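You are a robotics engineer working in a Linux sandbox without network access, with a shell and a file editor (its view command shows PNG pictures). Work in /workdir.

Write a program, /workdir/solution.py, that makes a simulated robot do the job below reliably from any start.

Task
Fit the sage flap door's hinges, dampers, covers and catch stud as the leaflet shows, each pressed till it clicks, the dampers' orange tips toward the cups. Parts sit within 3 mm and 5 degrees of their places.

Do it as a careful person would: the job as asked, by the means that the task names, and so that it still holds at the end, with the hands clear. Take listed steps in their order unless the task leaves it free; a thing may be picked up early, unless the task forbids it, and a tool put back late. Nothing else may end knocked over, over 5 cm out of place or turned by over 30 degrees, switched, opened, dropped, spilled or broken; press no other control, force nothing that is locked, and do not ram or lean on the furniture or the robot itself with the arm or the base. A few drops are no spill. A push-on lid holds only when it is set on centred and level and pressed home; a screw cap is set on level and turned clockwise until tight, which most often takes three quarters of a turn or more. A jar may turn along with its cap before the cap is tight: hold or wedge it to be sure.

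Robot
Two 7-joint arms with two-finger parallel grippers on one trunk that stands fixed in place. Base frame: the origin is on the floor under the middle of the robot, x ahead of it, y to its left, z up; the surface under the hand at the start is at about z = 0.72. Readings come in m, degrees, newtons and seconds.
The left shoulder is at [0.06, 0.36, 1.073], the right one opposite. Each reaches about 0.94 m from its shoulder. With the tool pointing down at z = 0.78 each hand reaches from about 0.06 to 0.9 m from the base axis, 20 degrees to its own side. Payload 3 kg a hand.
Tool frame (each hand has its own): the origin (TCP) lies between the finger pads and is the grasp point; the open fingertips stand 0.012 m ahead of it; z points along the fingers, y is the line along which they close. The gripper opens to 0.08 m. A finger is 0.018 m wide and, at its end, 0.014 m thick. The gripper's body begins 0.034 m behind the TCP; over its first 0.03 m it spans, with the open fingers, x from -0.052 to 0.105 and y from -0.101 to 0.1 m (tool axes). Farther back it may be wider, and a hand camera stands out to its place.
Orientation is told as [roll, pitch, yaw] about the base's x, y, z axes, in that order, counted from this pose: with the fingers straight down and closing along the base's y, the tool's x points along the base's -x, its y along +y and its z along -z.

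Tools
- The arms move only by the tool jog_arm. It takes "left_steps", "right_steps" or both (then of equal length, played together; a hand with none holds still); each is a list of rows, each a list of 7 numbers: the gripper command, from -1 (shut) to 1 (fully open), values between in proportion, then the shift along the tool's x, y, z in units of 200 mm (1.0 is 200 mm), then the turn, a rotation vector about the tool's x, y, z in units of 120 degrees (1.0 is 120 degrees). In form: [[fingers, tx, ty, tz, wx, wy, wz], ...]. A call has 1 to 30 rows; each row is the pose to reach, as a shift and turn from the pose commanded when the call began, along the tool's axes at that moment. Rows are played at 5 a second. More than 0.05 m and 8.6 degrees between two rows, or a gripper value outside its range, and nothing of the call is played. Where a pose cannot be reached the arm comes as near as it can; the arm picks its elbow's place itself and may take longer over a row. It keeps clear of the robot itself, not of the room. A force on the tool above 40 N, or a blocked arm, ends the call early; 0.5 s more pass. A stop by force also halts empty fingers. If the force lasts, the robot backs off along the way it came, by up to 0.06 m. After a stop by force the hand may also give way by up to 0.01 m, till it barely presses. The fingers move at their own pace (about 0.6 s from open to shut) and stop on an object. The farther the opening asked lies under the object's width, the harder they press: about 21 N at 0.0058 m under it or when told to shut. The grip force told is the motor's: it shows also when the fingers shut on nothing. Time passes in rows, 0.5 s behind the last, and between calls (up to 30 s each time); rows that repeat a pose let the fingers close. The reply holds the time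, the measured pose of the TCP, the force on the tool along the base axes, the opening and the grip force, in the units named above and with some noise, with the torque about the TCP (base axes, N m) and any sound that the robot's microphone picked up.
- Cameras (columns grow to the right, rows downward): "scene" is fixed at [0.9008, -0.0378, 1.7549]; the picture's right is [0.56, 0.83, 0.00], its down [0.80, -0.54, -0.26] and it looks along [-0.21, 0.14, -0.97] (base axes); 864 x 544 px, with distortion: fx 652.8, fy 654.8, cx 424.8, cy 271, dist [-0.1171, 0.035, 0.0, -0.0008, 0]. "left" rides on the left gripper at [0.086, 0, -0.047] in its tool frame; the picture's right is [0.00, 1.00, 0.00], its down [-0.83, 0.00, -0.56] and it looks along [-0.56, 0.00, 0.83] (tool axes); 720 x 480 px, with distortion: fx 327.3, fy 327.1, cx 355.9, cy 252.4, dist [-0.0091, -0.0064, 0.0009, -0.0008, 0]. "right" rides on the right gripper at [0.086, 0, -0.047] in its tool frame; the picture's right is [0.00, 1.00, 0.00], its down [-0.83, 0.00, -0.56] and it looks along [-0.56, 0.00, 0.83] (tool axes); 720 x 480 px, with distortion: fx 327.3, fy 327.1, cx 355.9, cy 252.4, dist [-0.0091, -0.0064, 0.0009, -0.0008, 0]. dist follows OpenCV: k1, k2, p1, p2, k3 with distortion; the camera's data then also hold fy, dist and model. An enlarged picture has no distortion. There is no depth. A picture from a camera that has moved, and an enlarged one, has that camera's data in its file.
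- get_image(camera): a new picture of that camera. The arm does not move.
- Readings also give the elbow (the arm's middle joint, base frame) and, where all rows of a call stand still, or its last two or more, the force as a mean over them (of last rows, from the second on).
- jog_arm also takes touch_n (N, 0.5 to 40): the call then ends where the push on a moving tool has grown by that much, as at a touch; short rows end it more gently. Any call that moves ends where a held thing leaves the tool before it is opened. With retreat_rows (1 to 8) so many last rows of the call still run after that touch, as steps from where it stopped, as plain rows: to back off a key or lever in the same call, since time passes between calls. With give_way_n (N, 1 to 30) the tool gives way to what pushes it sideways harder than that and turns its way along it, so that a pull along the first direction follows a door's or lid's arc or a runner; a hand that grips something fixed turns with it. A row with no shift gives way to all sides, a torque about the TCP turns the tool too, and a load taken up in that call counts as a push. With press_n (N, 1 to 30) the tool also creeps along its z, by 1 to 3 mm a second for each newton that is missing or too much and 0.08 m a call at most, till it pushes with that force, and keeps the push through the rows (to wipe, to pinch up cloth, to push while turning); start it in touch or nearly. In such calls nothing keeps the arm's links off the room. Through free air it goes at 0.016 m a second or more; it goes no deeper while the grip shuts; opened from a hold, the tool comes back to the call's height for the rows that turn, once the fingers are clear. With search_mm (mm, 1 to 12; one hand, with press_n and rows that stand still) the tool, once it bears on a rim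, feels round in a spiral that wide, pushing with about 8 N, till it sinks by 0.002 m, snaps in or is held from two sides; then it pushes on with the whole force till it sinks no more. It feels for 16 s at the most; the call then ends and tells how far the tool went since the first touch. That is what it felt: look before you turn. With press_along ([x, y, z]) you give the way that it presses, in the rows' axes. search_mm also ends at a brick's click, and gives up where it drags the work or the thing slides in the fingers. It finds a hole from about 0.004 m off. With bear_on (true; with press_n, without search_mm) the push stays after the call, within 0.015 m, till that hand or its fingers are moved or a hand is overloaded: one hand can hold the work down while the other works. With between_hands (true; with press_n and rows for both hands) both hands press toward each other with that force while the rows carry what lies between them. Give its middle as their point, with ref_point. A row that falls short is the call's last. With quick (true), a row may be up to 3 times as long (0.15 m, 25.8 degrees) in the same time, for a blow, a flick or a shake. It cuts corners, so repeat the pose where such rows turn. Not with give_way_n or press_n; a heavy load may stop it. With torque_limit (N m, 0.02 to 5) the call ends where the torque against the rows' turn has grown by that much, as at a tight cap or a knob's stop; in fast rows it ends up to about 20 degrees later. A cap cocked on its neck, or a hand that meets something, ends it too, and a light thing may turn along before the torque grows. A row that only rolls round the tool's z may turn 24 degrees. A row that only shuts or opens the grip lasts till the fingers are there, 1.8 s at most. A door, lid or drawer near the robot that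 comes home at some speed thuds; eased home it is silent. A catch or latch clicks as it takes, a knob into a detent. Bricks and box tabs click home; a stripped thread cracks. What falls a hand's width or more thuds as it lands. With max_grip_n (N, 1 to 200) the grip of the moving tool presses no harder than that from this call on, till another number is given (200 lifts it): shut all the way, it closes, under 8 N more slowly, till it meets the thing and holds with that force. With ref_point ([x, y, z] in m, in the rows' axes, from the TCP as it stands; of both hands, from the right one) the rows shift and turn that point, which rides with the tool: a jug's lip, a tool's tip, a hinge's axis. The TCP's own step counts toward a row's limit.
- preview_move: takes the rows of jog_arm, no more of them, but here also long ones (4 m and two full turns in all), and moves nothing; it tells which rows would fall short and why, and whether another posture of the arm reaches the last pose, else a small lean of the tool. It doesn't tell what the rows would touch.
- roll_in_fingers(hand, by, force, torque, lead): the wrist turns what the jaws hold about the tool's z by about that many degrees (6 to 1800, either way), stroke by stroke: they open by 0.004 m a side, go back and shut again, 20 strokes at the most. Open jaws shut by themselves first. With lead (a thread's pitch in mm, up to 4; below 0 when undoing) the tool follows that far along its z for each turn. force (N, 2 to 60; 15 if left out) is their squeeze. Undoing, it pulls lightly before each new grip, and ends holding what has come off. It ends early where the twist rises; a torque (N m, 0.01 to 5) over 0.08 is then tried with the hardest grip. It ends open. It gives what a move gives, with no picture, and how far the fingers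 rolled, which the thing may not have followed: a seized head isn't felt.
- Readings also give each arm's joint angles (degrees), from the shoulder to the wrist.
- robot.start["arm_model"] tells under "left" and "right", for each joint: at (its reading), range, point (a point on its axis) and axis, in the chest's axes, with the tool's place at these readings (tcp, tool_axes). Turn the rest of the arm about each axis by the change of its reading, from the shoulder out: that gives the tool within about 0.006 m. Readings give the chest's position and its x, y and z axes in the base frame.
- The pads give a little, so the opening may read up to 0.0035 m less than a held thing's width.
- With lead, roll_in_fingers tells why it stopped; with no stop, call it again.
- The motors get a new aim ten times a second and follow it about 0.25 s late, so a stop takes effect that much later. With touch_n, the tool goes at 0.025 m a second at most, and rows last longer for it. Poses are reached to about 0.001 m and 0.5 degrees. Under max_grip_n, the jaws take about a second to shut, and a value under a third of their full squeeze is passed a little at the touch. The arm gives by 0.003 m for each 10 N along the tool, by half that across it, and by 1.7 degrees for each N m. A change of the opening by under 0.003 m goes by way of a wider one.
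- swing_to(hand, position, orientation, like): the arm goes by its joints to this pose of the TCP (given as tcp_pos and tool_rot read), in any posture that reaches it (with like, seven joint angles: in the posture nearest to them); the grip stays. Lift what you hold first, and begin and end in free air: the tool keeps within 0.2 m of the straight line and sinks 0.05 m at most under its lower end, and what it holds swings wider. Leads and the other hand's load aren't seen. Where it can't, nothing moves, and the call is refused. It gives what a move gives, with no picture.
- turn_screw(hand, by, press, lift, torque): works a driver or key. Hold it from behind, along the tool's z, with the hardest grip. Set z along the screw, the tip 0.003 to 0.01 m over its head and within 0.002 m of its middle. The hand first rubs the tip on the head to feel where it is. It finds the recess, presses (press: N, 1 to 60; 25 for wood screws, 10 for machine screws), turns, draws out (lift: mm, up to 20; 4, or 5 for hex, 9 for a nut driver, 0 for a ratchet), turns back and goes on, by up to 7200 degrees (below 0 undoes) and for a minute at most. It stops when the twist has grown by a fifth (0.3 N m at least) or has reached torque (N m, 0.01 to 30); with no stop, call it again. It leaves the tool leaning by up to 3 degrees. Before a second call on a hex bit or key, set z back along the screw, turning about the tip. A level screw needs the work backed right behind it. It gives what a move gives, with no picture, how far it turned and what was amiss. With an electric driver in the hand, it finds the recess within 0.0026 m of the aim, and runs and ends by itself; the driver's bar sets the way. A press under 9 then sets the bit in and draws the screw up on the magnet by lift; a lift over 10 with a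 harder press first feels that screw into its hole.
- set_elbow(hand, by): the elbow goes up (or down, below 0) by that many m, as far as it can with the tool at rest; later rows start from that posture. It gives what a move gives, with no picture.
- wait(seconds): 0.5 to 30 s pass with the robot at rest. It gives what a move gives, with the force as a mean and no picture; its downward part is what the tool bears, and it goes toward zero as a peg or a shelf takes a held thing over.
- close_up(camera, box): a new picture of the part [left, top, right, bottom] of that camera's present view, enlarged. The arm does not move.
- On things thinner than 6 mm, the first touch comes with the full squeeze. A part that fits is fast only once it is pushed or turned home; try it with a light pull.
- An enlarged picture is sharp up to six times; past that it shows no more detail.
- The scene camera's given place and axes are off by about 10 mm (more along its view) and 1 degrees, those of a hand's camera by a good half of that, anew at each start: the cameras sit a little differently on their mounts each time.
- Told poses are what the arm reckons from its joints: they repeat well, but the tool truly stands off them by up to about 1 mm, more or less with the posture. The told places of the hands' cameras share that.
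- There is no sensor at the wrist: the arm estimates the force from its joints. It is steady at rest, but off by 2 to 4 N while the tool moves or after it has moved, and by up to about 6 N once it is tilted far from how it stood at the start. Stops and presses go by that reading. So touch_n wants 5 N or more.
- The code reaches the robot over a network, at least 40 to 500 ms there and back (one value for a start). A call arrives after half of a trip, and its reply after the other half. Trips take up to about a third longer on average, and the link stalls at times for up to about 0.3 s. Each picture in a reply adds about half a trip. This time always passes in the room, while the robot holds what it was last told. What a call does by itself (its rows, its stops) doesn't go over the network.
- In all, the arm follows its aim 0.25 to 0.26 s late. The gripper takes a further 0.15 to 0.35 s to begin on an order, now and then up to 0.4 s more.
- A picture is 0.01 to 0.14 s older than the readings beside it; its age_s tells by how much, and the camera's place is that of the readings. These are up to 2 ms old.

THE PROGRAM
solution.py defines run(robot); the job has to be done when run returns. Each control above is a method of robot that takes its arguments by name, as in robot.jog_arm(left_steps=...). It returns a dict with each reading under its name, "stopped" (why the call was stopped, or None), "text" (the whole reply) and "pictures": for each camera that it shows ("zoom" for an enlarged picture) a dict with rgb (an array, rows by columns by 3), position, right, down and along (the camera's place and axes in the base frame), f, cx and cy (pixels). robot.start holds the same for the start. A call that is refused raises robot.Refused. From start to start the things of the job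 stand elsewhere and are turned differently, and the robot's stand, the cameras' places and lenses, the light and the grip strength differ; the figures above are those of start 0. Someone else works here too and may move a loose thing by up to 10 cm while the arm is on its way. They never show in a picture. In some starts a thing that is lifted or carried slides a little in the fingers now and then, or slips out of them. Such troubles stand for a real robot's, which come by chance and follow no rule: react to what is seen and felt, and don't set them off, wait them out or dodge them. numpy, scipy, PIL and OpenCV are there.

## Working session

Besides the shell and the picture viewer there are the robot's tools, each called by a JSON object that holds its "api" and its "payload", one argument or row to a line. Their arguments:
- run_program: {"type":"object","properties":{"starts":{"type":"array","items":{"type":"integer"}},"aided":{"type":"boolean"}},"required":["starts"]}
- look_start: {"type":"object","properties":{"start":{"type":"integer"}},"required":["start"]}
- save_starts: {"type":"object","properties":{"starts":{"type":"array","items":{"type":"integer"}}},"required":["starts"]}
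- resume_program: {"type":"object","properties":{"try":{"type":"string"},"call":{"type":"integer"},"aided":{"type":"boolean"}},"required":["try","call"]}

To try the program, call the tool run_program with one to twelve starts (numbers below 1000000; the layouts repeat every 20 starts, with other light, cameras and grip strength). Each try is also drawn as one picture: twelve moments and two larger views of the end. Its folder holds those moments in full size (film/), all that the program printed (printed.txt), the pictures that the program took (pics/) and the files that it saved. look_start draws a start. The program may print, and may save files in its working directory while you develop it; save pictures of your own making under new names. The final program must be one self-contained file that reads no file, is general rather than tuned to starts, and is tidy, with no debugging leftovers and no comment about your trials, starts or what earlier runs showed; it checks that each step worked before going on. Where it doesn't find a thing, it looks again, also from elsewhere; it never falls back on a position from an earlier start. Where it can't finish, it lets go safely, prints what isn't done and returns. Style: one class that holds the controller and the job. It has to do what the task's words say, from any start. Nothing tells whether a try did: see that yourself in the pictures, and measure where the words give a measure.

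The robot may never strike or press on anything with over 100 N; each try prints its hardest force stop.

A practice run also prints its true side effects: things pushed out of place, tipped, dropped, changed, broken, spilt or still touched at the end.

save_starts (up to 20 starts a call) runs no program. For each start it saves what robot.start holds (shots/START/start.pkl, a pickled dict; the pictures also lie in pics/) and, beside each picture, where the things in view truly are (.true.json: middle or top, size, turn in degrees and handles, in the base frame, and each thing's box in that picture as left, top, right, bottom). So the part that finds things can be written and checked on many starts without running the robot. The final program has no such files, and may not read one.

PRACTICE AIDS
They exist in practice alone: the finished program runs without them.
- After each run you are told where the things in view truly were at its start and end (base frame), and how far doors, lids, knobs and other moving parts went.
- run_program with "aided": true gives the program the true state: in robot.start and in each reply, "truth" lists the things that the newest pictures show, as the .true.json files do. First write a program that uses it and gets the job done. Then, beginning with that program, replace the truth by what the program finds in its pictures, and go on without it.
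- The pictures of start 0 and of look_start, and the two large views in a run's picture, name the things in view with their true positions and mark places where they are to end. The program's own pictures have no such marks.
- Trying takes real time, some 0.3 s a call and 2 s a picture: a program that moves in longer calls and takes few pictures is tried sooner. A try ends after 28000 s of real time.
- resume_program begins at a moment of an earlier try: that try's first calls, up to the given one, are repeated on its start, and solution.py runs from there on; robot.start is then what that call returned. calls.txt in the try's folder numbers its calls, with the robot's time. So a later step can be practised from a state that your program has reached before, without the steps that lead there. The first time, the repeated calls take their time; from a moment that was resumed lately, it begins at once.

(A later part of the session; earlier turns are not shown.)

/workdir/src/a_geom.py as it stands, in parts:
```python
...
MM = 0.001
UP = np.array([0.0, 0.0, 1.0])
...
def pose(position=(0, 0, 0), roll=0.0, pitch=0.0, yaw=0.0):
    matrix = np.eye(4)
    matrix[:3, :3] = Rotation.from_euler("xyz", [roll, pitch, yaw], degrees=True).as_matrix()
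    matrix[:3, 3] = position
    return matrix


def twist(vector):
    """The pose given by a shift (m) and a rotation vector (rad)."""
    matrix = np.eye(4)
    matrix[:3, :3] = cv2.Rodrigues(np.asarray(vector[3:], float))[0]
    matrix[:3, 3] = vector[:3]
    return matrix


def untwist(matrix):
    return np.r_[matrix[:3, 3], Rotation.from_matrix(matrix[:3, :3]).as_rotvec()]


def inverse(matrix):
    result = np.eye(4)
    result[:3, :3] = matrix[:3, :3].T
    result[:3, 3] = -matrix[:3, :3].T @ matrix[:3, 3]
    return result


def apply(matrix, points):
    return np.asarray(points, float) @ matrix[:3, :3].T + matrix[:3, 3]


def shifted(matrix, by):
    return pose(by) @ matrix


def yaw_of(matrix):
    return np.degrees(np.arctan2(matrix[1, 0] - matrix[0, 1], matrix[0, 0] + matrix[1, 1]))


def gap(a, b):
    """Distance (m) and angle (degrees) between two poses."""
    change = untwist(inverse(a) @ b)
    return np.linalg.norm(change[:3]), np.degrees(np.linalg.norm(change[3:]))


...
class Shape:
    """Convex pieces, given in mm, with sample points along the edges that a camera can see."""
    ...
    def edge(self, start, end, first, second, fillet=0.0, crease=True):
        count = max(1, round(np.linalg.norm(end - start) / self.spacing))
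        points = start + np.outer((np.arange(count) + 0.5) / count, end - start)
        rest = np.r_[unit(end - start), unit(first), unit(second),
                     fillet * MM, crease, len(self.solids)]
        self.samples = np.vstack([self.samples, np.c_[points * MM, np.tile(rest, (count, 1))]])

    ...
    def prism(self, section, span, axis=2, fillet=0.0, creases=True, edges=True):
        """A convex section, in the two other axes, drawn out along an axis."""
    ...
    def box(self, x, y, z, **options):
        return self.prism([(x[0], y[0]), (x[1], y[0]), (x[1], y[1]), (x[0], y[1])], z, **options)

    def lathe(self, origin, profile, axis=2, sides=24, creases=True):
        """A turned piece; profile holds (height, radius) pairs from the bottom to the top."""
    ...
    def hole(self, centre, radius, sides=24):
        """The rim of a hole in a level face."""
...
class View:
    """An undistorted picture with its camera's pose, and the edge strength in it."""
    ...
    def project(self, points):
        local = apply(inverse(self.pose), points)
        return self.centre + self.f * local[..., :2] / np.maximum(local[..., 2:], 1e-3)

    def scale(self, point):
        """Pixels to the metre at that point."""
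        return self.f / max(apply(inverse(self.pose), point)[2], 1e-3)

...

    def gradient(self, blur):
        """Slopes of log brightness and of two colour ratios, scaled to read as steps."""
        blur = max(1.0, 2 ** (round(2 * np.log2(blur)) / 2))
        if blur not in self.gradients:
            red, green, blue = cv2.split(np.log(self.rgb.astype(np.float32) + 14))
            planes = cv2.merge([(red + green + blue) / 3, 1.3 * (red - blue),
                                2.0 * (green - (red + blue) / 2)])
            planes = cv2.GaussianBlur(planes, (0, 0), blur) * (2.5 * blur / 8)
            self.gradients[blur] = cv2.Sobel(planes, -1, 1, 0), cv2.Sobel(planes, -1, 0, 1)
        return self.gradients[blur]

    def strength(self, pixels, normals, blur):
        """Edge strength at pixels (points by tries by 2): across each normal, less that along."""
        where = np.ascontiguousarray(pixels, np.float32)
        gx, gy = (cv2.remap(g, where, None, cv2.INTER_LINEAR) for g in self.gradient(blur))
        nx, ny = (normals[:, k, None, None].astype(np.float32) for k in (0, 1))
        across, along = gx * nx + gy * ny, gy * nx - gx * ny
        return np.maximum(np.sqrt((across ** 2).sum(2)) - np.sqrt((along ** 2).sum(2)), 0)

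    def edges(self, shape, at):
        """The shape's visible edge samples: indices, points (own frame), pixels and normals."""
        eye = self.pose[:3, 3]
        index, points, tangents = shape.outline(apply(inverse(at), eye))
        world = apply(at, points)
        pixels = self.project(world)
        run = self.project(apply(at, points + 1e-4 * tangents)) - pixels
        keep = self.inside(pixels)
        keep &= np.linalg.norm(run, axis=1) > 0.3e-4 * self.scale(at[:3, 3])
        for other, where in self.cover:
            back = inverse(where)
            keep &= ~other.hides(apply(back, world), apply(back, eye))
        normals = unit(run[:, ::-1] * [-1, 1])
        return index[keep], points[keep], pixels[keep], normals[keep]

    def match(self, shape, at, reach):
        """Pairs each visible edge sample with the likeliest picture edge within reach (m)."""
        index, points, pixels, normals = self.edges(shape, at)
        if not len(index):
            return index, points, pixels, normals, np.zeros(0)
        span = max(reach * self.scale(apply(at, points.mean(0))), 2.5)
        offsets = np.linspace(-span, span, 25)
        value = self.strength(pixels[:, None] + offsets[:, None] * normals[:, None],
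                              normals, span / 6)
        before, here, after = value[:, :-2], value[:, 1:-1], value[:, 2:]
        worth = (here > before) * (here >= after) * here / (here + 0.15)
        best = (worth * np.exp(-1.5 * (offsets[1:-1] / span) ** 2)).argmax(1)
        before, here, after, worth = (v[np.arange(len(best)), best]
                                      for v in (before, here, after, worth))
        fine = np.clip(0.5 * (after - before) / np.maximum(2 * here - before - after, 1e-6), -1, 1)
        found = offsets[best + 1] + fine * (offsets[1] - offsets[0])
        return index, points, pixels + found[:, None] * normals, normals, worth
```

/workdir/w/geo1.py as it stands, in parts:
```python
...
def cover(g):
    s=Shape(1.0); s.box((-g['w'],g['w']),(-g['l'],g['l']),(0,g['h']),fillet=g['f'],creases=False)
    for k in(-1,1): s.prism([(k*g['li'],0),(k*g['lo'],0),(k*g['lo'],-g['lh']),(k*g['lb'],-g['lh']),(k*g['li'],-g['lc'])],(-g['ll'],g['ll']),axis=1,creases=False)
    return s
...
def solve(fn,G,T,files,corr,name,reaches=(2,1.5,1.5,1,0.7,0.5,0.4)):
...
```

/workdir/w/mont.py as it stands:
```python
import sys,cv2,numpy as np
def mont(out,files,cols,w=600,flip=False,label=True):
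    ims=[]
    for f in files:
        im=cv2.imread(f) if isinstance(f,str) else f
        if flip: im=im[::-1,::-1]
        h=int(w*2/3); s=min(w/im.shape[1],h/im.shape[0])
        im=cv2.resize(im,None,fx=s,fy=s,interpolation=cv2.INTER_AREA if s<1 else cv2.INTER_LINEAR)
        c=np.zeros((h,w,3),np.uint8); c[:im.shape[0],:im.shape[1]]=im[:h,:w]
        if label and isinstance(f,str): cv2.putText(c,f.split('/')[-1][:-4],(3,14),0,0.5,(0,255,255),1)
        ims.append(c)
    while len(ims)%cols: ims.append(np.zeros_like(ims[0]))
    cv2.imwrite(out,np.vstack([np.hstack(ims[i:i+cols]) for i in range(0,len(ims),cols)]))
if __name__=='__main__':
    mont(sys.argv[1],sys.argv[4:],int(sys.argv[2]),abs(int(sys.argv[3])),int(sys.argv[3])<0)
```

View /workdir/w/a.png

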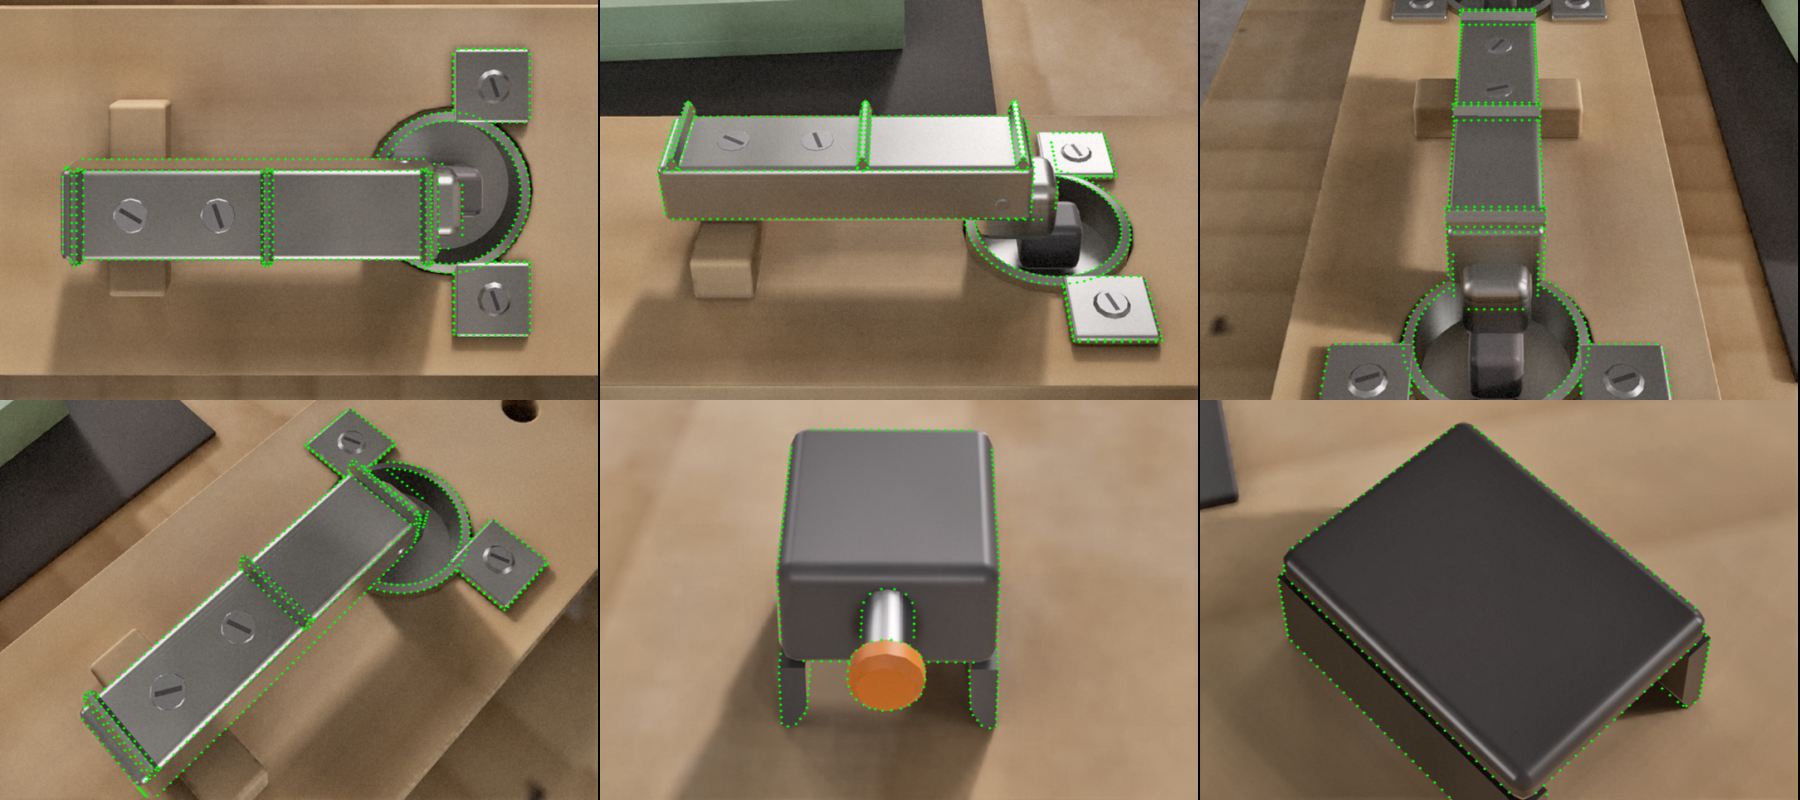

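```bash
cd /workdir && python3 - <<'EOF'
s=open('src/a_geom.py').read()
a=s.index('    def gradient(self'); b=s.index('    def edges(self')
s=s[:a]+'''    def gradient(self, blur):
        """Slopes of brightness and of two colour differences, and the light level around."""
        blur = max(1.0, 2 ** (round(2 * np.log2(blur)) / 2))
        if blur not in self.gradients:
            red, green, blue = cv2.split(self.rgb.astype(np.float32))
            grey = (red + green + blue) / 3
            planes = cv2.merge([grey, 1.3 * (red - blue), 2.0 * (green - (red + blue) / 2)])
            planes = cv2.GaussianBlur(planes, (0, 0), blur) * (2.5 * blur / 8)
            level = cv2.blur(grey, (2 * round(2 * blur) + 3,) * 2) + 14
            self.gradients[blur] = cv2.Sobel(planes, -1, 1, 0), cv2.Sobel(planes, -1, 0, 1), level
        return self.gradients[blur]

    def strength(self, pixels, normals, blur):
        """Edge strength across each normal, less that along it, at pixels (points by tries by 2),
        and the light level there."""
        where = np.ascontiguousarray(pixels, np.float32)
        gx, gy, level = (cv2.remap(g, where, None, cv2.INTER_LINEAR) for g in self.gradient(blur))
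        nx, ny = (normals[:, k, None, None].astype(np.float32) for k in (0, 1))
        across, along = (np.sqrt(np.einsum("ijk,ijk->ij", g, g))
                         for g in (gx * nx + gy * ny, gy * nx - gx * ny))
        return np.maximum(across - along, 0), np.maximum(level, 14)

'''+s[b:]
s=s.replace('''        value = self.strength(pixels[:, None] + offsets[:, None] * normals[:, None],
                              normals, span / 6)
''','''        value, level = self.strength(pixels[:, None] + offsets[:, None] * normals[:, None],
                                     normals, span / 6)
        value = value / level.mean(1, keepdims=True)
''')
s+='''
    def offsets(self, at, points, pixels, normals):
        """How far (m) the points lie off their picture edges, and the slopes of that by pose."""
        relative = inverse(self.pose) @ at
        planes = np.c_[normals, -(normals * (pixels - self.centre)).sum(1) / self.f]
        own = planes @ relative[:3, :3]
        return (planes * apply(relative, points)).sum(1), np.c_[own, np.cross(points, own)]


def spread(x, y, z, roll, pitch, yaw):
    """How far a pose may be off, in mm and degrees along and about its own axes."""
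    return np.r_[np.array([x, y, z]) * MM, np.radians([roll, pitch, yaw])]


def agreement(shape, at, views, within=0.5 * MM):
    """How well the shape's edges lie on edges of the pictures, from 0 to 1."""
    marks = []
    for view in views:
        _, points, pixels, normals, worth = view.match(shape, at, 2.5 * within)
        marks.append(worth * np.exp(-0.5 * (view.offsets(at, points, pixels, normals)[0]
                                            / within) ** 2))
    marks = np.concatenate(marks)
    return marks.sum() / max(len(marks), 25)


def fit(shape, start, views, free, reaches=(3, 2, 1.4, 1, 0.7), anchor=None):
    """Moves the shape till its edges lie on the pictures' edges; reaches are in mm."""
    at, anchor = start, start if anchor is None else anchor
    for reach in np.repeat(reaches, 2) * MM:
        matches = [(view, *view.match(shape, at, reach)[1:]) for view in views]
        for _ in range(3):
            normal, pull = np.diag(free ** -2.0), untwist(inverse(anchor) @ at) / free ** 2
            for view, points, pixels, normals, worth in matches:
                off, slopes = view.offsets(at, points, pixels, normals)
                weight = worth ** 2 / (1 + (off / (0.35 * reach)) ** 2) / reach ** 2
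                normal = normal + slopes.T @ (slopes * weight[:, None])
                pull = pull + slopes.T @ (weight * off)
            at = at @ twist(-np.linalg.solve(normal, pull))
    return at


def scan(shape, starts, view, shifts, step, keep=4):
    """The best poses among all starts moved by all shifts, which lie step (m) apart."""
    ranked = []
    for at in starts:
        _, _, pixels, normals = view.edges(shape, at)
        if len(pixels) < 15:
            continue
        thin = slice(None, None, 1 + len(pixels) // 140)
        moved = view.project(at[:3, 3] + shifts) - view.project(at[:3, 3])
        value, level = view.strength(pixels[thin, None] + moved, normals[thin],
                                     0.55 * step * view.scale(at[:3, 3]))
        score = (value / (value + 0.25 * level)).mean(0)
        for _ in range(2):
            best = score.argmax()
            ranked.append((score[best], shifted(at, shifts[best])))
            score = np.where(np.linalg.norm(shifts - shifts[best], axis=1) < 2.5 * step, 0, score)
    chosen = []
    for _, at in sorted(ranked, key=lambda entry: -entry[0]):
        if all(np.any(np.greater(gap(at, other), (2 * step, 16))) for other in chosen):
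            chosen.append(at)
            if len(chosen) == keep:
                break
    return chosen


def grid(radius, step, first=(1, 0, 0), second=(0, 1, 0)):
    """Shifts that fill a disc."""
    line = np.arange(-round(radius / step), round(radius / step) + 1) * step
    a, b = (v.ravel() for v in np.meshgrid(line, line))
    shifts = np.outer(a, first) + np.outer(b, second)
    return shifts[np.hypot(a, b) <= radius + step / 2]
'''
open('src/a_geom.py','w').write(s)
EOF
cat > src/b_kit.py <<'EOF'


# ---------------------------------------------------------------- the kit
# The door's origin is the middle of its top face, with the cup holes toward +y. A hinge's origin
# is the middle of its cup, level with the door's face, with its arm along +y. A clip's origin is
# the middle of the face that rests on the hinge's arm, the stud's is the middle under its head.

BENCH_Z = 0.72
CUPS = [np.array([side * 115.0, 68.5, 0]) for side in (-1, 1)]
STUD_HOLE = np.array([0, -62.0, 0])
ARM_TOP = 23.3


def add_hinge_holes(shape, cup):
    shape.hole(cup, 17.5)
    for side in (-1, 1):
        shape.hole(cup + [side * 22.75, -9.5, 0], 4.15, sides=16)


def door_shape():
    shape = Shape(1.5)
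    for cup in CUPS:
        add_hinge_holes(shape, cup)
    shape.hole(STUD_HOLE, 4.15, sides=16)
    shape.spacing = 4.0
    corners = np.array([(-180, -90, 0), (180, -90, 0), (180, 90, 0), (-180, 90, 0)], float)
    for k in range(4):
        shape.edge(corners[k - 1], corners[k], UP, np.cross(corners[k] - corners[k - 1], UP),
                   crease=False)
    shape.samples[:, 14] = 0
    return shape.box((-180, 180), (-90, 90), (-19, 0), edges=False)


def hinge_shape():
    shape = Shape().box((-8.9, 8.9), (5, 78.2), (10.3, ARM_TOP), fillet=0.8)
    for y in (7.4, 38.3, 75.1):
        shape.prism([(y - 1.1, ARM_TOP), (y + 1.1, ARM_TOP), (y + 0.45, 26.7), (y - 0.45, 26.7)],
                    (-9, 9), axis=0, creases=False)
    for side in (-1, 1):
        shape.box((side * 15, side * 30.8), (-17.4, -1), (0, 1.4), fillet=0.3)
        shape.lathe((side * 22.75, -9.5, 0), [(-10, 2.5), (-8, 3.8), (0, 3.8)], sides=12,
                    creases=False)
    shape.lathe((0, 0, 0), [(-11.5, 15.8), (-9.5, 17.3), (1.3, 17.3)], creases=False)
    shape.box((-7, 7), (0, 12), (8, 20.5), edges=False)
    return shape.hole(np.array([0, 0, 1.3]), 15.4)


def clip_shape(length, height, legs, fillet):
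    shape = Shape(1.0).box((-12.15, 12.15), (-length / 2, length / 2), (0, height),
                           fillet=fillet, creases=False)
    for side in (-1, 1):
        section = [(9.3, 0), (12.15, 0), (12.15, -legs), (10.8, -legs), (9.3, 2.3 - legs)]
        shape.prism([(side * x, z) for x, z in section], (-length / 2, length / 2), axis=1,
                    creases=False)
    return shape


def damper_shape():
    shape = clip_shape(27, 14.3, 8.7, 2.1)
    shape.lathe((0, 0, 9.2), [(-21.5, 2.8), (-13.5, 2.8)], axis=1, sides=12, creases=False)
    return shape.lathe((0, 0, 9.2), [(-25.6, 3), (-24.6, 4), (-22.5, 4), (-21.5, 3)], axis=1,
                       sides=12, creases=False)


def stud_shape():
    shape = Shape(1.0).lathe((0, 0, 0), [(0, 8), (1, 9), (10, 9), (11, 8)], creases=False)
    return shape.lathe((0, 0, 0), [(-9, 2.2), (-6, 3.8), (0, 3.8)], sides=16, creases=False)


def finger_shape(opening):
    """Both fingers in the tool's frame."""
    shape, inner = Shape(), opening / MM / 2
    for side in (-1, 1):
        shape.box((-9.5, 9.5), (side * (inner - 0.6), side * (inner + 15)), (-10, 12.5), edges=False)
        shape.box((-11, 11), (side * inner, side * (inner + 27)), (-34, -8), edges=False)
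    return shape


DOOR = door_shape()
SHAPES = {"hinge": hinge_shape(), "damper": damper_shape(),
          "cover": clip_shape(33, 4, 10.85, 1.4), "stud": stud_shape()}
EOF
cat > w/core0.py <<'EOF'

from scipy.optimize import least_squares
import pickle
DOWN = np.diag([-1.0, 1.0, -1.0, 1.0])
CAMERA = np.array([[0,-0.8269,-0.5623,0.086],[1,0,0,0],[0,-0.5623,0.8269,-0.047],[0,0,0,1.]])
def tool(p,yaw,pitch=0): return pose(p,0,pitch,yaw)@DOWN
class T:
    def __init__(s,robot):
        s.r=robot; s.last=robot.start; s.g={'left':1.,'right':1.}; s.n=0
        s.corr={'left':twist([-0.914e-3,1.4e-3,-6.711e-3,*np.radians([0.129,0.431,0.006])]),'right':twist([-1.86e-3,0.703e-3,12.283e-3,*np.radians([0.31,0.111,0.001])])}
        s.lens={h:robot.start['pictures'][h] for h in s.g} if 'left' in robot.start.get('pictures',{}) else {h:dict(f=327.3,cx=355.9,cy=252.4) for h in s.g}
    def at(s,h): return pose(s.last[h+'_tcp_pos'],*s.last[h+'_tool_rot'])@DOWN
    def move(s,h,goal,w=None,step=0.04,ang=7.5,hold=1,say=None,**kw):
        if w is not None: s.g[h]=w/0.04-1
        while True:
            d=untwist(inverse(s.at(h))@goal)
            n=int(max(1,np.ceil(np.linalg.norm(d[:3])/step),np.ceil(np.degrees(np.linalg.norm(d[3:]))/ang)))
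            rows=[[s.g[h],*map(float,d[:3]*k/n/0.2),*map(float,np.degrees(d[3:])*k/n/120)] for k in range(1,n+1)]
            rows+=[rows[-1]]*hold
            s.last=s.r.jog_arm(**{h+'_steps':rows[:30]},**kw)
            if len(rows)<=30 or s.last['stopped']: break
        l=s.last; extra=[x for x in l['text'].split('\n') if not x.startswith(('left','right','chest','time_s'))]
        if say or extra: print(say,'t%.1f'%l['time_s'],l[h+'_tcp_pos'],l[h+'_tool_rot'],'F',l.get(h+'_mean force',l[h+'_contact_force']),'w',l[h+'_width'],l[h+'_grasp_force'],[x[:150] for x in extra])
        return l
    def zoom(s,h,pts,name=None,margin=0.008):
        cam=s.at(h)@CAMERA@s.corr[h]; loc=apply(inverse(cam),pts); L=s.lens[h]
        u=L['f']*loc[:,:2]/loc[:,2:]+[L['cx'],L['cy']]; m=margin*L['f']/loc[:,2].mean()
        lo=np.maximum(u.min(0)-m,0); hi=np.minimum(u.max(0)+m,[720,480])
        r=s.r.close_up(camera=h,box=[int(x) for x in (*lo,*hi)]); p=r['pictures']['zoom']
        v=View(p,s.corr[h],[(finger_shape(s.last[h+'_width']),s.at(h))])
        if name: pickle.dump((p,dict(tool=s.at(h),w=s.last[h+'_width'])),open(name+'.pkl','wb'))
        return v
def show(name,v,items):
    im=(255*(v.rgb[:,:,::-1]/255.)**0.7).astype(np.uint8).copy()
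    for sh,X in items:
        for p in v.edges(sh,X)[2]: cv2.circle(im,(int(p[0]*16),int(p[1]*16)),16,(0,255,0),-1,cv2.LINE_AA,4)
    cv2.imwrite(name+'.png',im[::-1,::-1])
def fmt(X): return str(np.round(X[:3,3]*1e3,2))+str(np.round(Rotation.from_matrix(X[:3,:3]).as_euler('xyz',degrees=True),2))
def pts(sh,X): return apply(X,np.vstack(sh.corners))
EOF
cat src/a_geom.py src/b_kit.py w/core0.py > solution.py; cat >> solution.py <<'EOF'
def run(robot):
    b=T(robot); h='left'; H=SHAPES['hinge']
    b.move('right',tool([0.4,-0.45,1.05],0))
    door=pose([0.721672,-0.001312,0.7407],yaw=-40.95)@pose([0,0.0031,0]); seat=door@pose(CUPS[0]*MM)
    X=pose([0.44054,0.09639,0.738],yaw=-45); G=tool([0,0.015,0.021],90)
    b.move(h,shifted(X@G,[0,0,0.05]),w=0.04)
    b.move(h,X@G,step=0.015,say='down')
    b.move(h,b.at(h),w=0,hold=4,say='grip')
    b.move(h,shifted(b.at(h),[0,0,0.05]),step=0.01,say='lift')
    b.move(h,shifted(seat@G,[0,0,0.05]))
    b.move(h,shifted(seat@G,[0,0,0.022]),step=0.01,hold=2)
    for k in range(2):
        X=b.at(h)@inverse(G)
        v=b.zoom(h,np.vstack([pts(H,X),apply(seat,grid(0.03,0.01))]),'hov%d'%k)
        X=fit(H,X,[v],spread(1,3,3,3,1,1)); print('inhand',fmt(inverse(b.at(h)@inverse(G))@X),agreement(H,X,[v]))
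        v.cover.append((H,X)); d2=fit(DOOR,door,[v],spread(2,2,1,.2,.2,.5)); print('door',fmt(inverse(door)@d2),agreement(DOOR,d2,[v]))
        show('hov%d'%k,v,[(DOOR,d2)]); v.cover.pop(); show('hovb%d'%k,v,[(H,X)])
        G2=inverse(X)@b.at(h); seat=d2@pose(CUPS[0]*MM)
        b.move(h,shifted(seat@G2,[0,0,0.014]),step=0.01,hold=2,say='hover')
    print('seat z',(seat@G2)[:3,3])
    b.move(h,shifted(seat@G2,[0,0,-0.002]),step=0.003,touch_n=8,say='touch')
    for f in (10,15,20,25,30):
        r=b.move(h,b.at(h),hold=5,press_n=f,say='press%d'%f)
        if 'click' in r['text']: print(r['text'],r.keys()); break
    v=b.zoom(h,pts(H,seat),'seat'); X=fit(H,seat,[v],spread(1,3,3,3,1,1)); print('seated',fmt(inverse(seat)@X)); show('seat',v,[(H,X)])
    b.move(h,b.at(h),w=0.04,hold=3,say='open')
    b.move(h,shifted(b.at(h),[0,0,0.05]),step=0.01,say='lift')
    v=b.zoom(h,pts(H,seat),'seat2'); X=fit(H,seat,[v],spread(1,3,3,3,1,1)); print('seated',fmt(inverse(seat)@X)); show('seat2',v,[(H,X)])
EOF
```

```text
(no output)
```

{"api": "run_program", "payload": {
  "starts": [0],
  "aided": true
}}

```text
start 0: the program ran to its end; ended at 38 s after 21 calls; force stops 0; side effects: none; picture: runs/008_start0/film.png
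truly, at the start (base frame, m): sage flap door middle [0.725, 0.0, 0.731], turned -41.0 degrees; press-in hinge middle [0.464, 0.117, 0.746], turned -45.0 degrees; soft-close damper middle [0.555, -0.079, 0.731], turned -133.0 degrees; arm cover middle [0.451, -0.039, 0.727], turned -19.0 degrees; press-in hinge middle [0.556, 0.209, 0.746], turned -45.0 degrees; soft-close damper middle [0.584, -0.149, 0.731], turned -127.0 degrees; arm cover middle [0.76, -0.252, 0.727], turned -15.0 degrees; catch stud middle [0.347, 0.055, 0.73], turned -108.0 degrees
truly, at the end (base frame, m): sage flap door middle [0.726, 0.0, 0.731], turned -41.0 degrees; press-in hinge middle [0.704, 0.151, 0.749], turned -41.0 degrees; soft-close damper middle [0.555, -0.079, 0.731], turned -133.0 degrees; arm cover middle [0.451, -0.039, 0.727], turned -19.0 degrees; press-in hinge middle [0.556, 0.209, 0.746], turned -45.0 degrees; soft-close damper middle [0.584, -0.149, 0.731], turned -127.0 degrees; arm cover middle [0.76, -0.252, 0.727], turned -15.0 degrees; catch stud middle [0.347, 0.055, 0.73], turned -108.0 degrees; flap door leaflet middle [0.938, 0.234, 0.794], turned -36.0 degrees
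down t6.7 [0.4513, 0.1074, 0.7587] [-0.1, -0.2, 45.0] F [-0.8, 1.8, -0.3] w 0.04 0.1 []
grip t8.9 [0.4516, 0.107, 0.759] [-0.3, 0.4, 45.1] F [0.88, -0.08, 1.16] w 0.0179 21.0 []
lift t11.0 [0.4511, 0.1068, 0.8092] [-0.2, 0.4, 45.0] F [0.1, 0.5, -2.2] w 0.0179 21.3 []
inhand [-1.06  0.02 -0.65][ 0.25 -0.21  0.25] 0.5873684676905373
door [ 0.25 -0.19 -0.49][-0.03 -0.05 -0.05] 0.7890421694885582
hover t17.3 [0.692, 0.1388, 0.776] [0.2, 0.0, 48.9] F [-0.23, 0.22, -0.16] w 0.0179 21.1 []
inhand [-1.   -0.28 -0.65][ 0.14 -0.21  0.25] 0.5981844849693257
door [ 0.39 -0.36 -0.61][-0.03 -0.05 -0.1 ] 0.7995796546418162
hover t19.4 [0.6934, 0.1386, 0.7757] [0.2, 0.5, 48.9] F [0.07, -0.08, -1.29] w 0.0179 21.3 []
seat z [0.69295442 0.13851277 0.76155727]
touch t21.1 [0.6935, 0.1385, 0.7703] [0.1, 0.4, 48.7] F [-1.2, 1.8, -0.6] w 0.0179 21.0 ["stopped in row 4 (left hand): the force on the tool changed by as much as was asked; the commanded pose now lies on the row's line, as far along as th"]
press10 t23.1 [0.6928, 0.1386, 0.7621] [0.1, 0.4, 48.7] F [-3.71, 2.46, 5.94] w 0.0179 20.9 ['heard: snap']
press15 t25.1 [0.6929, 0.1386, 0.762] [0.1, 0.4, 48.7] F [-6.54, 3.98, 13.26] w 0.0179 21.0 []
press20 t27.1 [0.693, 0.1385, 0.762] [0.0, 0.3, 48.7] F [-9.17, 4.85, 18.9] w 0.0179 21.2 []
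press25 t29.2 [0.6934, 0.139, 0.76] [-0.1, 0.3, 48.8] F [-11.45, 5.44, 22.52] w 0.0179 20.9 []
press30 t31.2 [0.6936, 0.139, 0.7597] [-0.2, 0.1, 48.8] F [-12.35, 7.56, 28.19] w 0.0179 21.3 []
seated [0.13 0.77 0.14][ 1.13  0.13 -0.18]
open t34.8 [0.6936, 0.1389, 0.7598] [-0.1, 0.1, 48.8] F [-0.54, 0.74, 0.65] w 0.0398 0.1 []
lift t37.0 [0.6929, 0.1382, 0.7945] [-0.1, 0.1, 48.8] F [-0.2, 1.1, -0.4] w 0.0398 0.1 []
seated [ 0.04  0.96 -0.23][ 0.86  0.22 -0.26]
```

```bash
cd /workdir && R=runs/008_start0; python3 w/mont.py w/a.png 3 600 $R/hov1.png $R/hovb1.png $R/seat2.png
```

```text
(no output)
```

View /workdir/w/a.png

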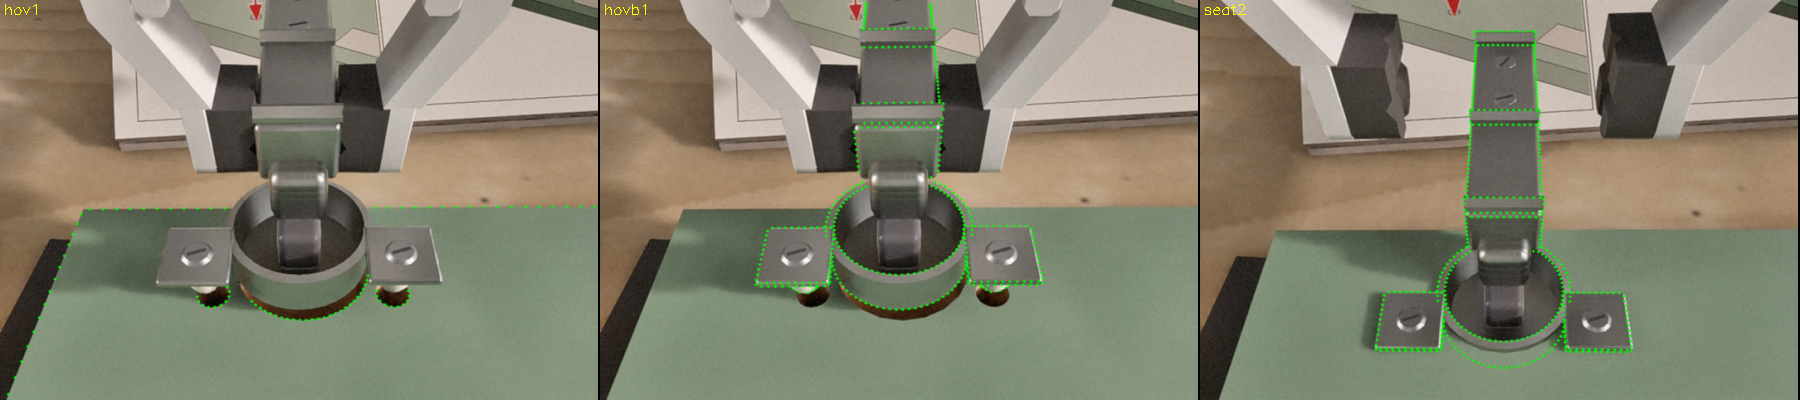

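```bash
cd /workdir && cat >> w/core0.py <<'EOF'
def reach(b,h,goal,**kw):
    for k in range(3):
        b.move(h,goal,**kw)
        d,a=gap(b.at(h),goal)
        if d<0.0012 and a<0.8: break
def gpitch(z,y,flip,lean): return pose([0,y,z])@pose(roll=lean)@tool([0,0,0],90+180*flip)
def doit(b,h,kind,X,seatfn,base,B,G,hover,name):
    S=SHAPES[kind]
    reach(b,h,shifted(X@G,[0,0,0.06]),w=0.045)
    v=b.zoom(h,pts(S,X),name+'a',0.012)
    X=fit(S,X,[v],spread(4,4,1,1,1,4 if kind!='stud' else .01)); print(kind,fmt(X),agreement(S,X,[v])); show(name+'a',v,[(S,X)])
    b.move(h,shifted(X@G,[0,0,0.02]),step=0.015)
    b.move(h,X@G,step=0.008,say='down')
    b.move(h,b.at(h),w=0,hold=4,say='grip')
    b.move(h,shifted(b.at(h),[0,0,0.07]),step=0.01,say='lift')
    seat=B@seatfn
    b.move(h,shifted(seat@G,[0,0,0.05]))
    b.move(h,shifted(seat@G,[0,0,hover+0.006]),step=0.01,hold=2)
    G2=G
    for k in range(2):
        X=b.at(h)@inverse(G2)
        v=b.zoom(h,np.vstack([pts(S,X),apply(seat,grid(0.03,0.01)),pts(base,B) if base is not DOOR else pts(S,X)]),name+'h%d'%k)
        X=fit(S,X,[v],spread(1,3,3,3,1,1)); print('inhand',fmt(inverse(b.at(h)@inverse(G))@X),agreement(S,X,[v]))
        show(name+'i%d'%k,v,[(S,X)])
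        v.cover.append((S,X))
        if base is not DOOR: v.cover.append((DOOR,B@pose(-CUPS[0]*MM)))
        d2=fit(base,B,[v],spread(2,2,1,.5,.5,.5)); print('base',fmt(inverse(B)@d2),agreement(base,d2,[v]))
        show(name+'h%d'%k,v,[(base,d2)])
        G2=inverse(X)@b.at(h); seat=d2@seatfn
        if kind=='stud': G2=pose(yaw=-yaw_of(G2@inverse(G)))@G2
        b.move(h,shifted(seat@G2,[0,0,hover]),step=0.01,hold=2,say='hover')
    print('seat z',(seat@G2)[:3,3])
    b.move(h,shifted(seat@G2,[0,0,-0.002]),step=0.003,touch_n=6,say='touch')
    for f in (6,10,14,18,22,26,30):
        if 'heard' in b.last['text']: break
        r=b.move(h,b.at(h),hold=5,press_n=f,press_along=list(map(float,-b.at(h)[2,:3])),say='press%d'%f)
    b.move(h,b.at(h),w=0.04,hold=3,say='open')
    reach(b,h,shifted(b.at(h),[0,0,0.05]),step=0.01,say='lift')
    v=b.zoom(h,pts(S,seat),name+'s',0.02); X=fit(S,seat,[v],spread(1,3,3,3,1,1)); print('seated',fmt(inverse(seat)@X)); show(name+'s',v,[(S,X)])
    return d2
EOF
cat src/a_geom.py src/b_kit.py w/core0.py > solution.py; cat >> solution.py <<'EOF'
def run(robot):
    b=T(robot); h='left'; H=SHAPES['hinge']
    door=pose([0.7225,-0.001,0.7405],yaw=-41.1)@pose([0,0.0031,0]); B=door@pose(CUPS[0]*MM)
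    reach(b,h,shifted(b.at(h),[0,0,0.04]))
    B=doit(b,h,'damper',pose([0.555,-0.079,0.7287],yaw=-133)@pose([0,0.006,0]),pose([0,0.02285,0.0233]),H,B,gpitch(0.010,0,0,0),0.014,'d')
    B=doit(b,h,'cover',pose([0.451,-0.039,0.7309],yaw=-19),pose([0,0.0567,0.0233]),H,B,gpitch(0.005,0,1,20),0.016,'c')
    door=B@pose(-CUPS[0]*MM)
    doit(b,h,'stud',pose([0.347,0.055,0.729],yaw=-180),pose(STUD_HOLE*MM,yaw=-90),DOOR,door,gpitch(0.0145,0,0,0),0.012,'s')
EOF
```

```text
(no output)
```

{"api": "resume_program", "payload": {
  "try": "runs/008_start0",
  "call": 20,
  "aided": true
}}

```text
start 0: the program ran to its end; ended at 139 s after 56 calls; force stops 2, the hardest at 40 N; side effects: none; picture: runs/009_start0/film.png
truly, at the start (base frame, m): sage flap door middle [0.725, 0.0, 0.731], turned -41.0 degrees; press-in hinge middle [0.464, 0.117, 0.746], turned -45.0 degrees; soft-close damper middle [0.555, -0.079, 0.731], turned -133.0 degrees; arm cover middle [0.451, -0.039, 0.727], turned -19.0 degrees; press-in hinge middle [0.556, 0.209, 0.746], turned -45.0 degrees; soft-close damper middle [0.584, -0.149, 0.731], turned -127.0 degrees; arm cover middle [0.76, -0.252, 0.727], turned -15.0 degrees; catch stud middle [0.347, 0.055, 0.73], turned -108.0 degrees
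truly, at the end (base frame, m): sage flap door middle [0.726, 0.0, 0.731], turned -41.0 degrees; press-in hinge middle [0.704, 0.151, 0.749], turned -41.0 degrees; soft-close damper middle [0.695, 0.14, 0.768], turned -41.0 degrees; arm cover middle [0.721, 0.17, 0.762], turned -41.0 degrees; press-in hinge middle [0.556, 0.209, 0.746], turned -45.0 degrees; soft-close damper middle [0.584, -0.149, 0.731], turned -127.0 degrees; arm cover middle [0.76, -0.252, 0.727], turned -15.0 degrees; catch stud middle [0.355, 0.055, 0.73], turned -106.0 degrees; flap door leaflet middle [0.938, 0.234, 0.794], turned -36.0 degrees; surge cartridge middle [1.011, -0.255, 0.732], turned -45.0 degrees; yellow socket breaker middle [1.109, -0.17, 0.761], turned -45.0 degrees
stop); the commanded pose is now the mea']
lift t108.8 [0.3524, 0.0576, 0.8193] [1.1, 0.5, -89.6] F [0.8, 0.9, -0.9] w 0.0 15.1 ['stops so far: 1, the hardest at 40 N']
None t111.5 [0.6829, -0.0445, 0.8065] [-0.4, 0.0, -41.3] F [0.2, 2.5, -0.9] w 0.0 15.2 ['stops so far: 1, the hardest at 40 N']
None t113.5 [0.6836, -0.0447, 0.7735] [0.1, 0.0, -41.3] F [-0.67, 1.39, 0.84] w 0.0 15.3 ['stops so far: 1, the hardest at 40 N']
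inhand [-0.   -0.02 -0.03][0. 0. 0.] 0.05426113700771081
base [ 0.7  -0.28 -0.13][0.08 0.04 0.2 ] 0.8296083203362238
hover t115.6 [0.6823, -0.045, 0.7666] [0.1, 0.0, -41.3] F [-0.07, 0.4, 0.71] w 0.0 15.5 ['stops so far: 1, the hardest at 40 N']
inhand [-0.08 -0.28 -0.3 ][0.03 0.01 0.  ] 0.23804993669113395
base [ 0.54 -0.17 -0.13][0.07 0.05 0.16] 0.8483167021038202
hover t117.7 [0.6832, -0.0455, 0.7677] [0.1, 0.0, -41.3] F [-0.52, 1.74, -0.29] w 0.0 15.2 ['stops so far: 1, the hardest at 40 N']
seat z [ 0.68328054 -0.0452803   0.75547536]
touch t119.7 [0.6837, -0.0448, 0.7539] [-0.3, 0.3, -41.0] F [0.0, 0.4, 0.1] w 0.0 15.4 ['stops so far: 1, the hardest at 40 N']
press6 t121.7 [0.6839, -0.0447, 0.7532] [-0.2, 0.2, -40.9] F [-3.46, 2.14, 5.44] w 0.0 15.6 ['stops so far: 1, the hardest at 40 N']
press10 t123.7 [0.6838, -0.0448, 0.7532] [-0.2, 0.2, -40.9] F [-5.93, 3.11, 9.6] w 0.0 15.4 ['stops so far: 1, the hardest at 40 N']
press14 t125.7 [0.6838, -0.0448, 0.7531] [-0.1, 0.1, -40.9] F [-8.37, 4.64, 13.67] w 0.0 15.5 ['stops so far: 1, the hardest at 40 N']
press18 t127.8 [0.6838, -0.0448, 0.7531] [-0.1, 0.1, -40.9] F [-10.46, 6.0, 17.62] w 0.0 15.5 ['stops so far: 1, the hardest at 40 N']
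press22 t129.8 [0.6838, -0.0448, 0.7531] [-0.1, 0.1, -40.9] F [-12.65, 7.54, 21.66] w 0.0 14.9 ['stops so far: 1, the hardest at 40 N']
press26 t131.8 [0.6839, -0.0448, 0.7531] [-0.1, 0.1, -40.9] F [-14.6, 8.99, 25.61] w 0.0 14.7 ['stops so far: 1, the hardest at 40 N']
press30 t133.8 [0.6839, -0.0448, 0.7531] [-0.1, 0.1, -40.9] F [-16.73, 10.41, 29.77] w 0.0 15.2 ['stops so far: 1, the hardest at 40 N']
open t136.1 [0.6846, -0.0453, 0.753] [-0.1, 0.1, -40.9] F [-0.25, 0.59, 1.15] w 0.04 0.0 ['stops so far: 2, the hardest at 40 N', 'stopped in row 1 (left hand): the force on the tool passed its limit at 40 N (the readings are from after the stop); the commanded pose is now the mea']
lift t138.3 [0.6842, -0.0455, 0.8028] [-0.1, 0.1, -40.9] F [0.5, 2.2, -1.7] w 0.04 0.1 ['stops so far: 2, the hardest at 40 N']
seated [ 0.02 -0.07 -0.05][0.01 0.   0.  ]
```

```bash
cd /workdir && R=runs/009_start0; head -40 $R/printed.txt | cut -c1-190; python3 w/mont.py w/a.png 4 450 $R/da.png $R/di1.png $R/dh1.png $R/ds.png $R/ca.png $R/ci1.png $R/ch1.png $R/cs.png $R/sa.png
```

```text
damper [558.51 -82.27 728.01][-1.9000e-01  1.1000e-01 -1.3331e+02] 0.7202201991149281
down t45.9 [0.5587, -0.0822, 0.7376] [0.2, 0.0, -43.6] F [-0.1, 1.2, 1.6] w 0.0448 0.0 []
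grip t48.1 [0.5586, -0.0822, 0.7375] [0.1, 0.4, -43.6] F [0.35, 1.13, 0.03] w 0.0241 21.7 []
lift t50.8 [0.5582, -0.082, 0.8078] [0.1, 0.4, -43.6] F [0.0, 2.0, 0.2] w 0.0241 21.1 []
inhand [-0.96  0.77  0.39][-0.38 -0.29 -0.01] 0.7187457542731749
base [ 0.18 -0.84 -0.  ][-0.06  0.04 -0.05] 0.6244309231311659
hover t58.7 [0.6979, 0.1436, 0.7876] [0.4, -0.2, 48.6] F [-0.47, 1.21, 0.45] w 0.0241 20.8 []
inhand [-1.32  1.    0.61][-0.45 -0.42  0.03] 0.7542099594445283
base [-0.12 -0.65  0.04][ 0.01  0.02 -0.06] 0.6227431400736341
hover t60.8 [0.6979, 0.1436, 0.7876] [0.4, -0.1, 48.6] F [-0.86, 1.96, -0.53] w 0.0241 20.8 []
seat z [0.69776993 0.14361099 0.77320639]
touch t63.0 [0.6979, 0.1432, 0.7734] [0.5, -0.3, 49.0] F [-1.6, -0.6, -1.9] w 0.0241 20.7 ['heard: snap', "stopped in row 7 (left hand): the force on the tool changed by as much as was asked
open t65.0 [0.6984, 0.1436, 0.7742] [0.5, -0.8, 49.0] F [-0.35, 0.26, -0.26] w 0.04 0.0 []
lift t67.0 [0.6981, 0.144, 0.8247] [0.5, -0.8, 49.0] F [0.4, 1.4, -0.5] w 0.04 0.1 []
seated [0.26 0.28 0.03][-0.02  0.07  0.17]
cover [449.86 -38.36 729.9 ][  0.34   0.06 -18.75] 0.7671703399862406
down t76.8 [0.4498, -0.0381, 0.7348] [-0.3, 20.3, -108.5] F [0.8, 0.6, 0.8] w 0.0451 0.0 []
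grip t79.3 [0.4498, -0.038, 0.7349] [0.0, 20.2, -108.4] F [-0.63, 1.41, -0.23] w 0.0241 20.6 []
lift t81.7 [0.4493, -0.0382, 0.8045] [0.0, 20.3, -108.4] F [0.1, 0.7, -1.4] w 0.0241 21.5 []
inhand [-1.27 -0.72  0.1 ][0.73 0.13 0.18] 0.7331667267921316
base [-0.01  0.68 -0.03][-0.11  0.06 -0.18] 0.38621816346831905
hover t88.5 [0.722, 0.1716, 0.7851] [0.0, 19.1, -131.8] F [-0.47, 0.81, 0.5] w 0.0241 21.2 []
inhand [-1.21 -1.02  0.12][ 0.69  0.14 -0.07] 0.7607974231375488
base [-0.78  1.15  0.25][-0.1   0.03 -0.19] 0.3091433207563833
hover t90.6 [0.7218, 0.1716, 0.7843] [0.0, 19.1, -131.3] F [-0.59, 1.45, 0.56] w 0.0241 20.9 []
seat z [0.72168351 0.17212066 0.76886055]
touch t93.3 [0.7219, 0.1713, 0.7689] [0.1, 19.5, -131.2] F [0.0, 1.8, 1.5] w 0.0241 20.8 ['heard: snap', "stopped in row 7 (left hand): the force on the tool changed by as much as was asked;
open t95.2 [0.7219, 0.1713, 0.7688] [0.1, 19.5, -131.2] F [-0.61, 1.8, 0.61] w 0.04 0.1 []
lift t97.4 [0.7218, 0.1716, 0.8186] [0.1, 19.5, -131.2] F [0.4, 0.7, -0.2] w 0.04 0.0 []
seated [ 0.8  -0.16  0.07][-2.73  0.04  0.24]
stud [345.85  56.97 728.56][-1.0e-02 -1.0e-02 -1.8e+02] 0.6971310660831627
down t104.8 [0.3459, 0.0577, 0.7497] [0.8, 0.4, -89.9] F [-3.4, 8.0, 21.8] w 0.0442 0.1 []
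grip t106.1 [0.3528, 0.0572, 0.75] [1.2, 0.2, -89.6] F [-0.99, 7.22, 20.17] w 0.0162 21.1 ['stops so far: 1, the hardest at 40 N', 'stopped in row 1 (left hand): the force on the tool passed
lift t108.8 [0.3524, 0.0576, 0.8193] [1.1, 0.5, -89.6] F [0.8, 0.9, -0.9] w 0.0 15.1 ['stops so far: 1, the hardest at 40 N']
None t111.5 [0.6829, -0.0445, 0.8065] [-0.4, 0.0, -41.3] F [0.2, 2.5, -0.9] w 0.0 15.2 ['stops so far: 1, the hardest at 40 N']
None t113.5 [0.6836, -0.0447, 0.7735] [0.1, 0.0, -41.3] F [-0.67, 1.39, 0.84] w 0.0 15.3 ['stops so far: 1, the hardest at 40 N']
inhand [-0.   -0.02 -0.03][0. 0. 0.] 0.05426113700771081
base [ 0.7  -0.28 -0.13][0.08 0.04 0.2 ] 0.8296083203362238
hover t115.6 [0.6823, -0.045, 0.7666] [0.1, 0.0, -41.3] F [-0.07, 0.4, 0.71] w 0.0 15.5 ['stops so far: 1, the hardest at 40 N']
inhand [-0.08 -0.28 -0.3 ][0.03 0.01 0.  ] 0.23804993669113395
```

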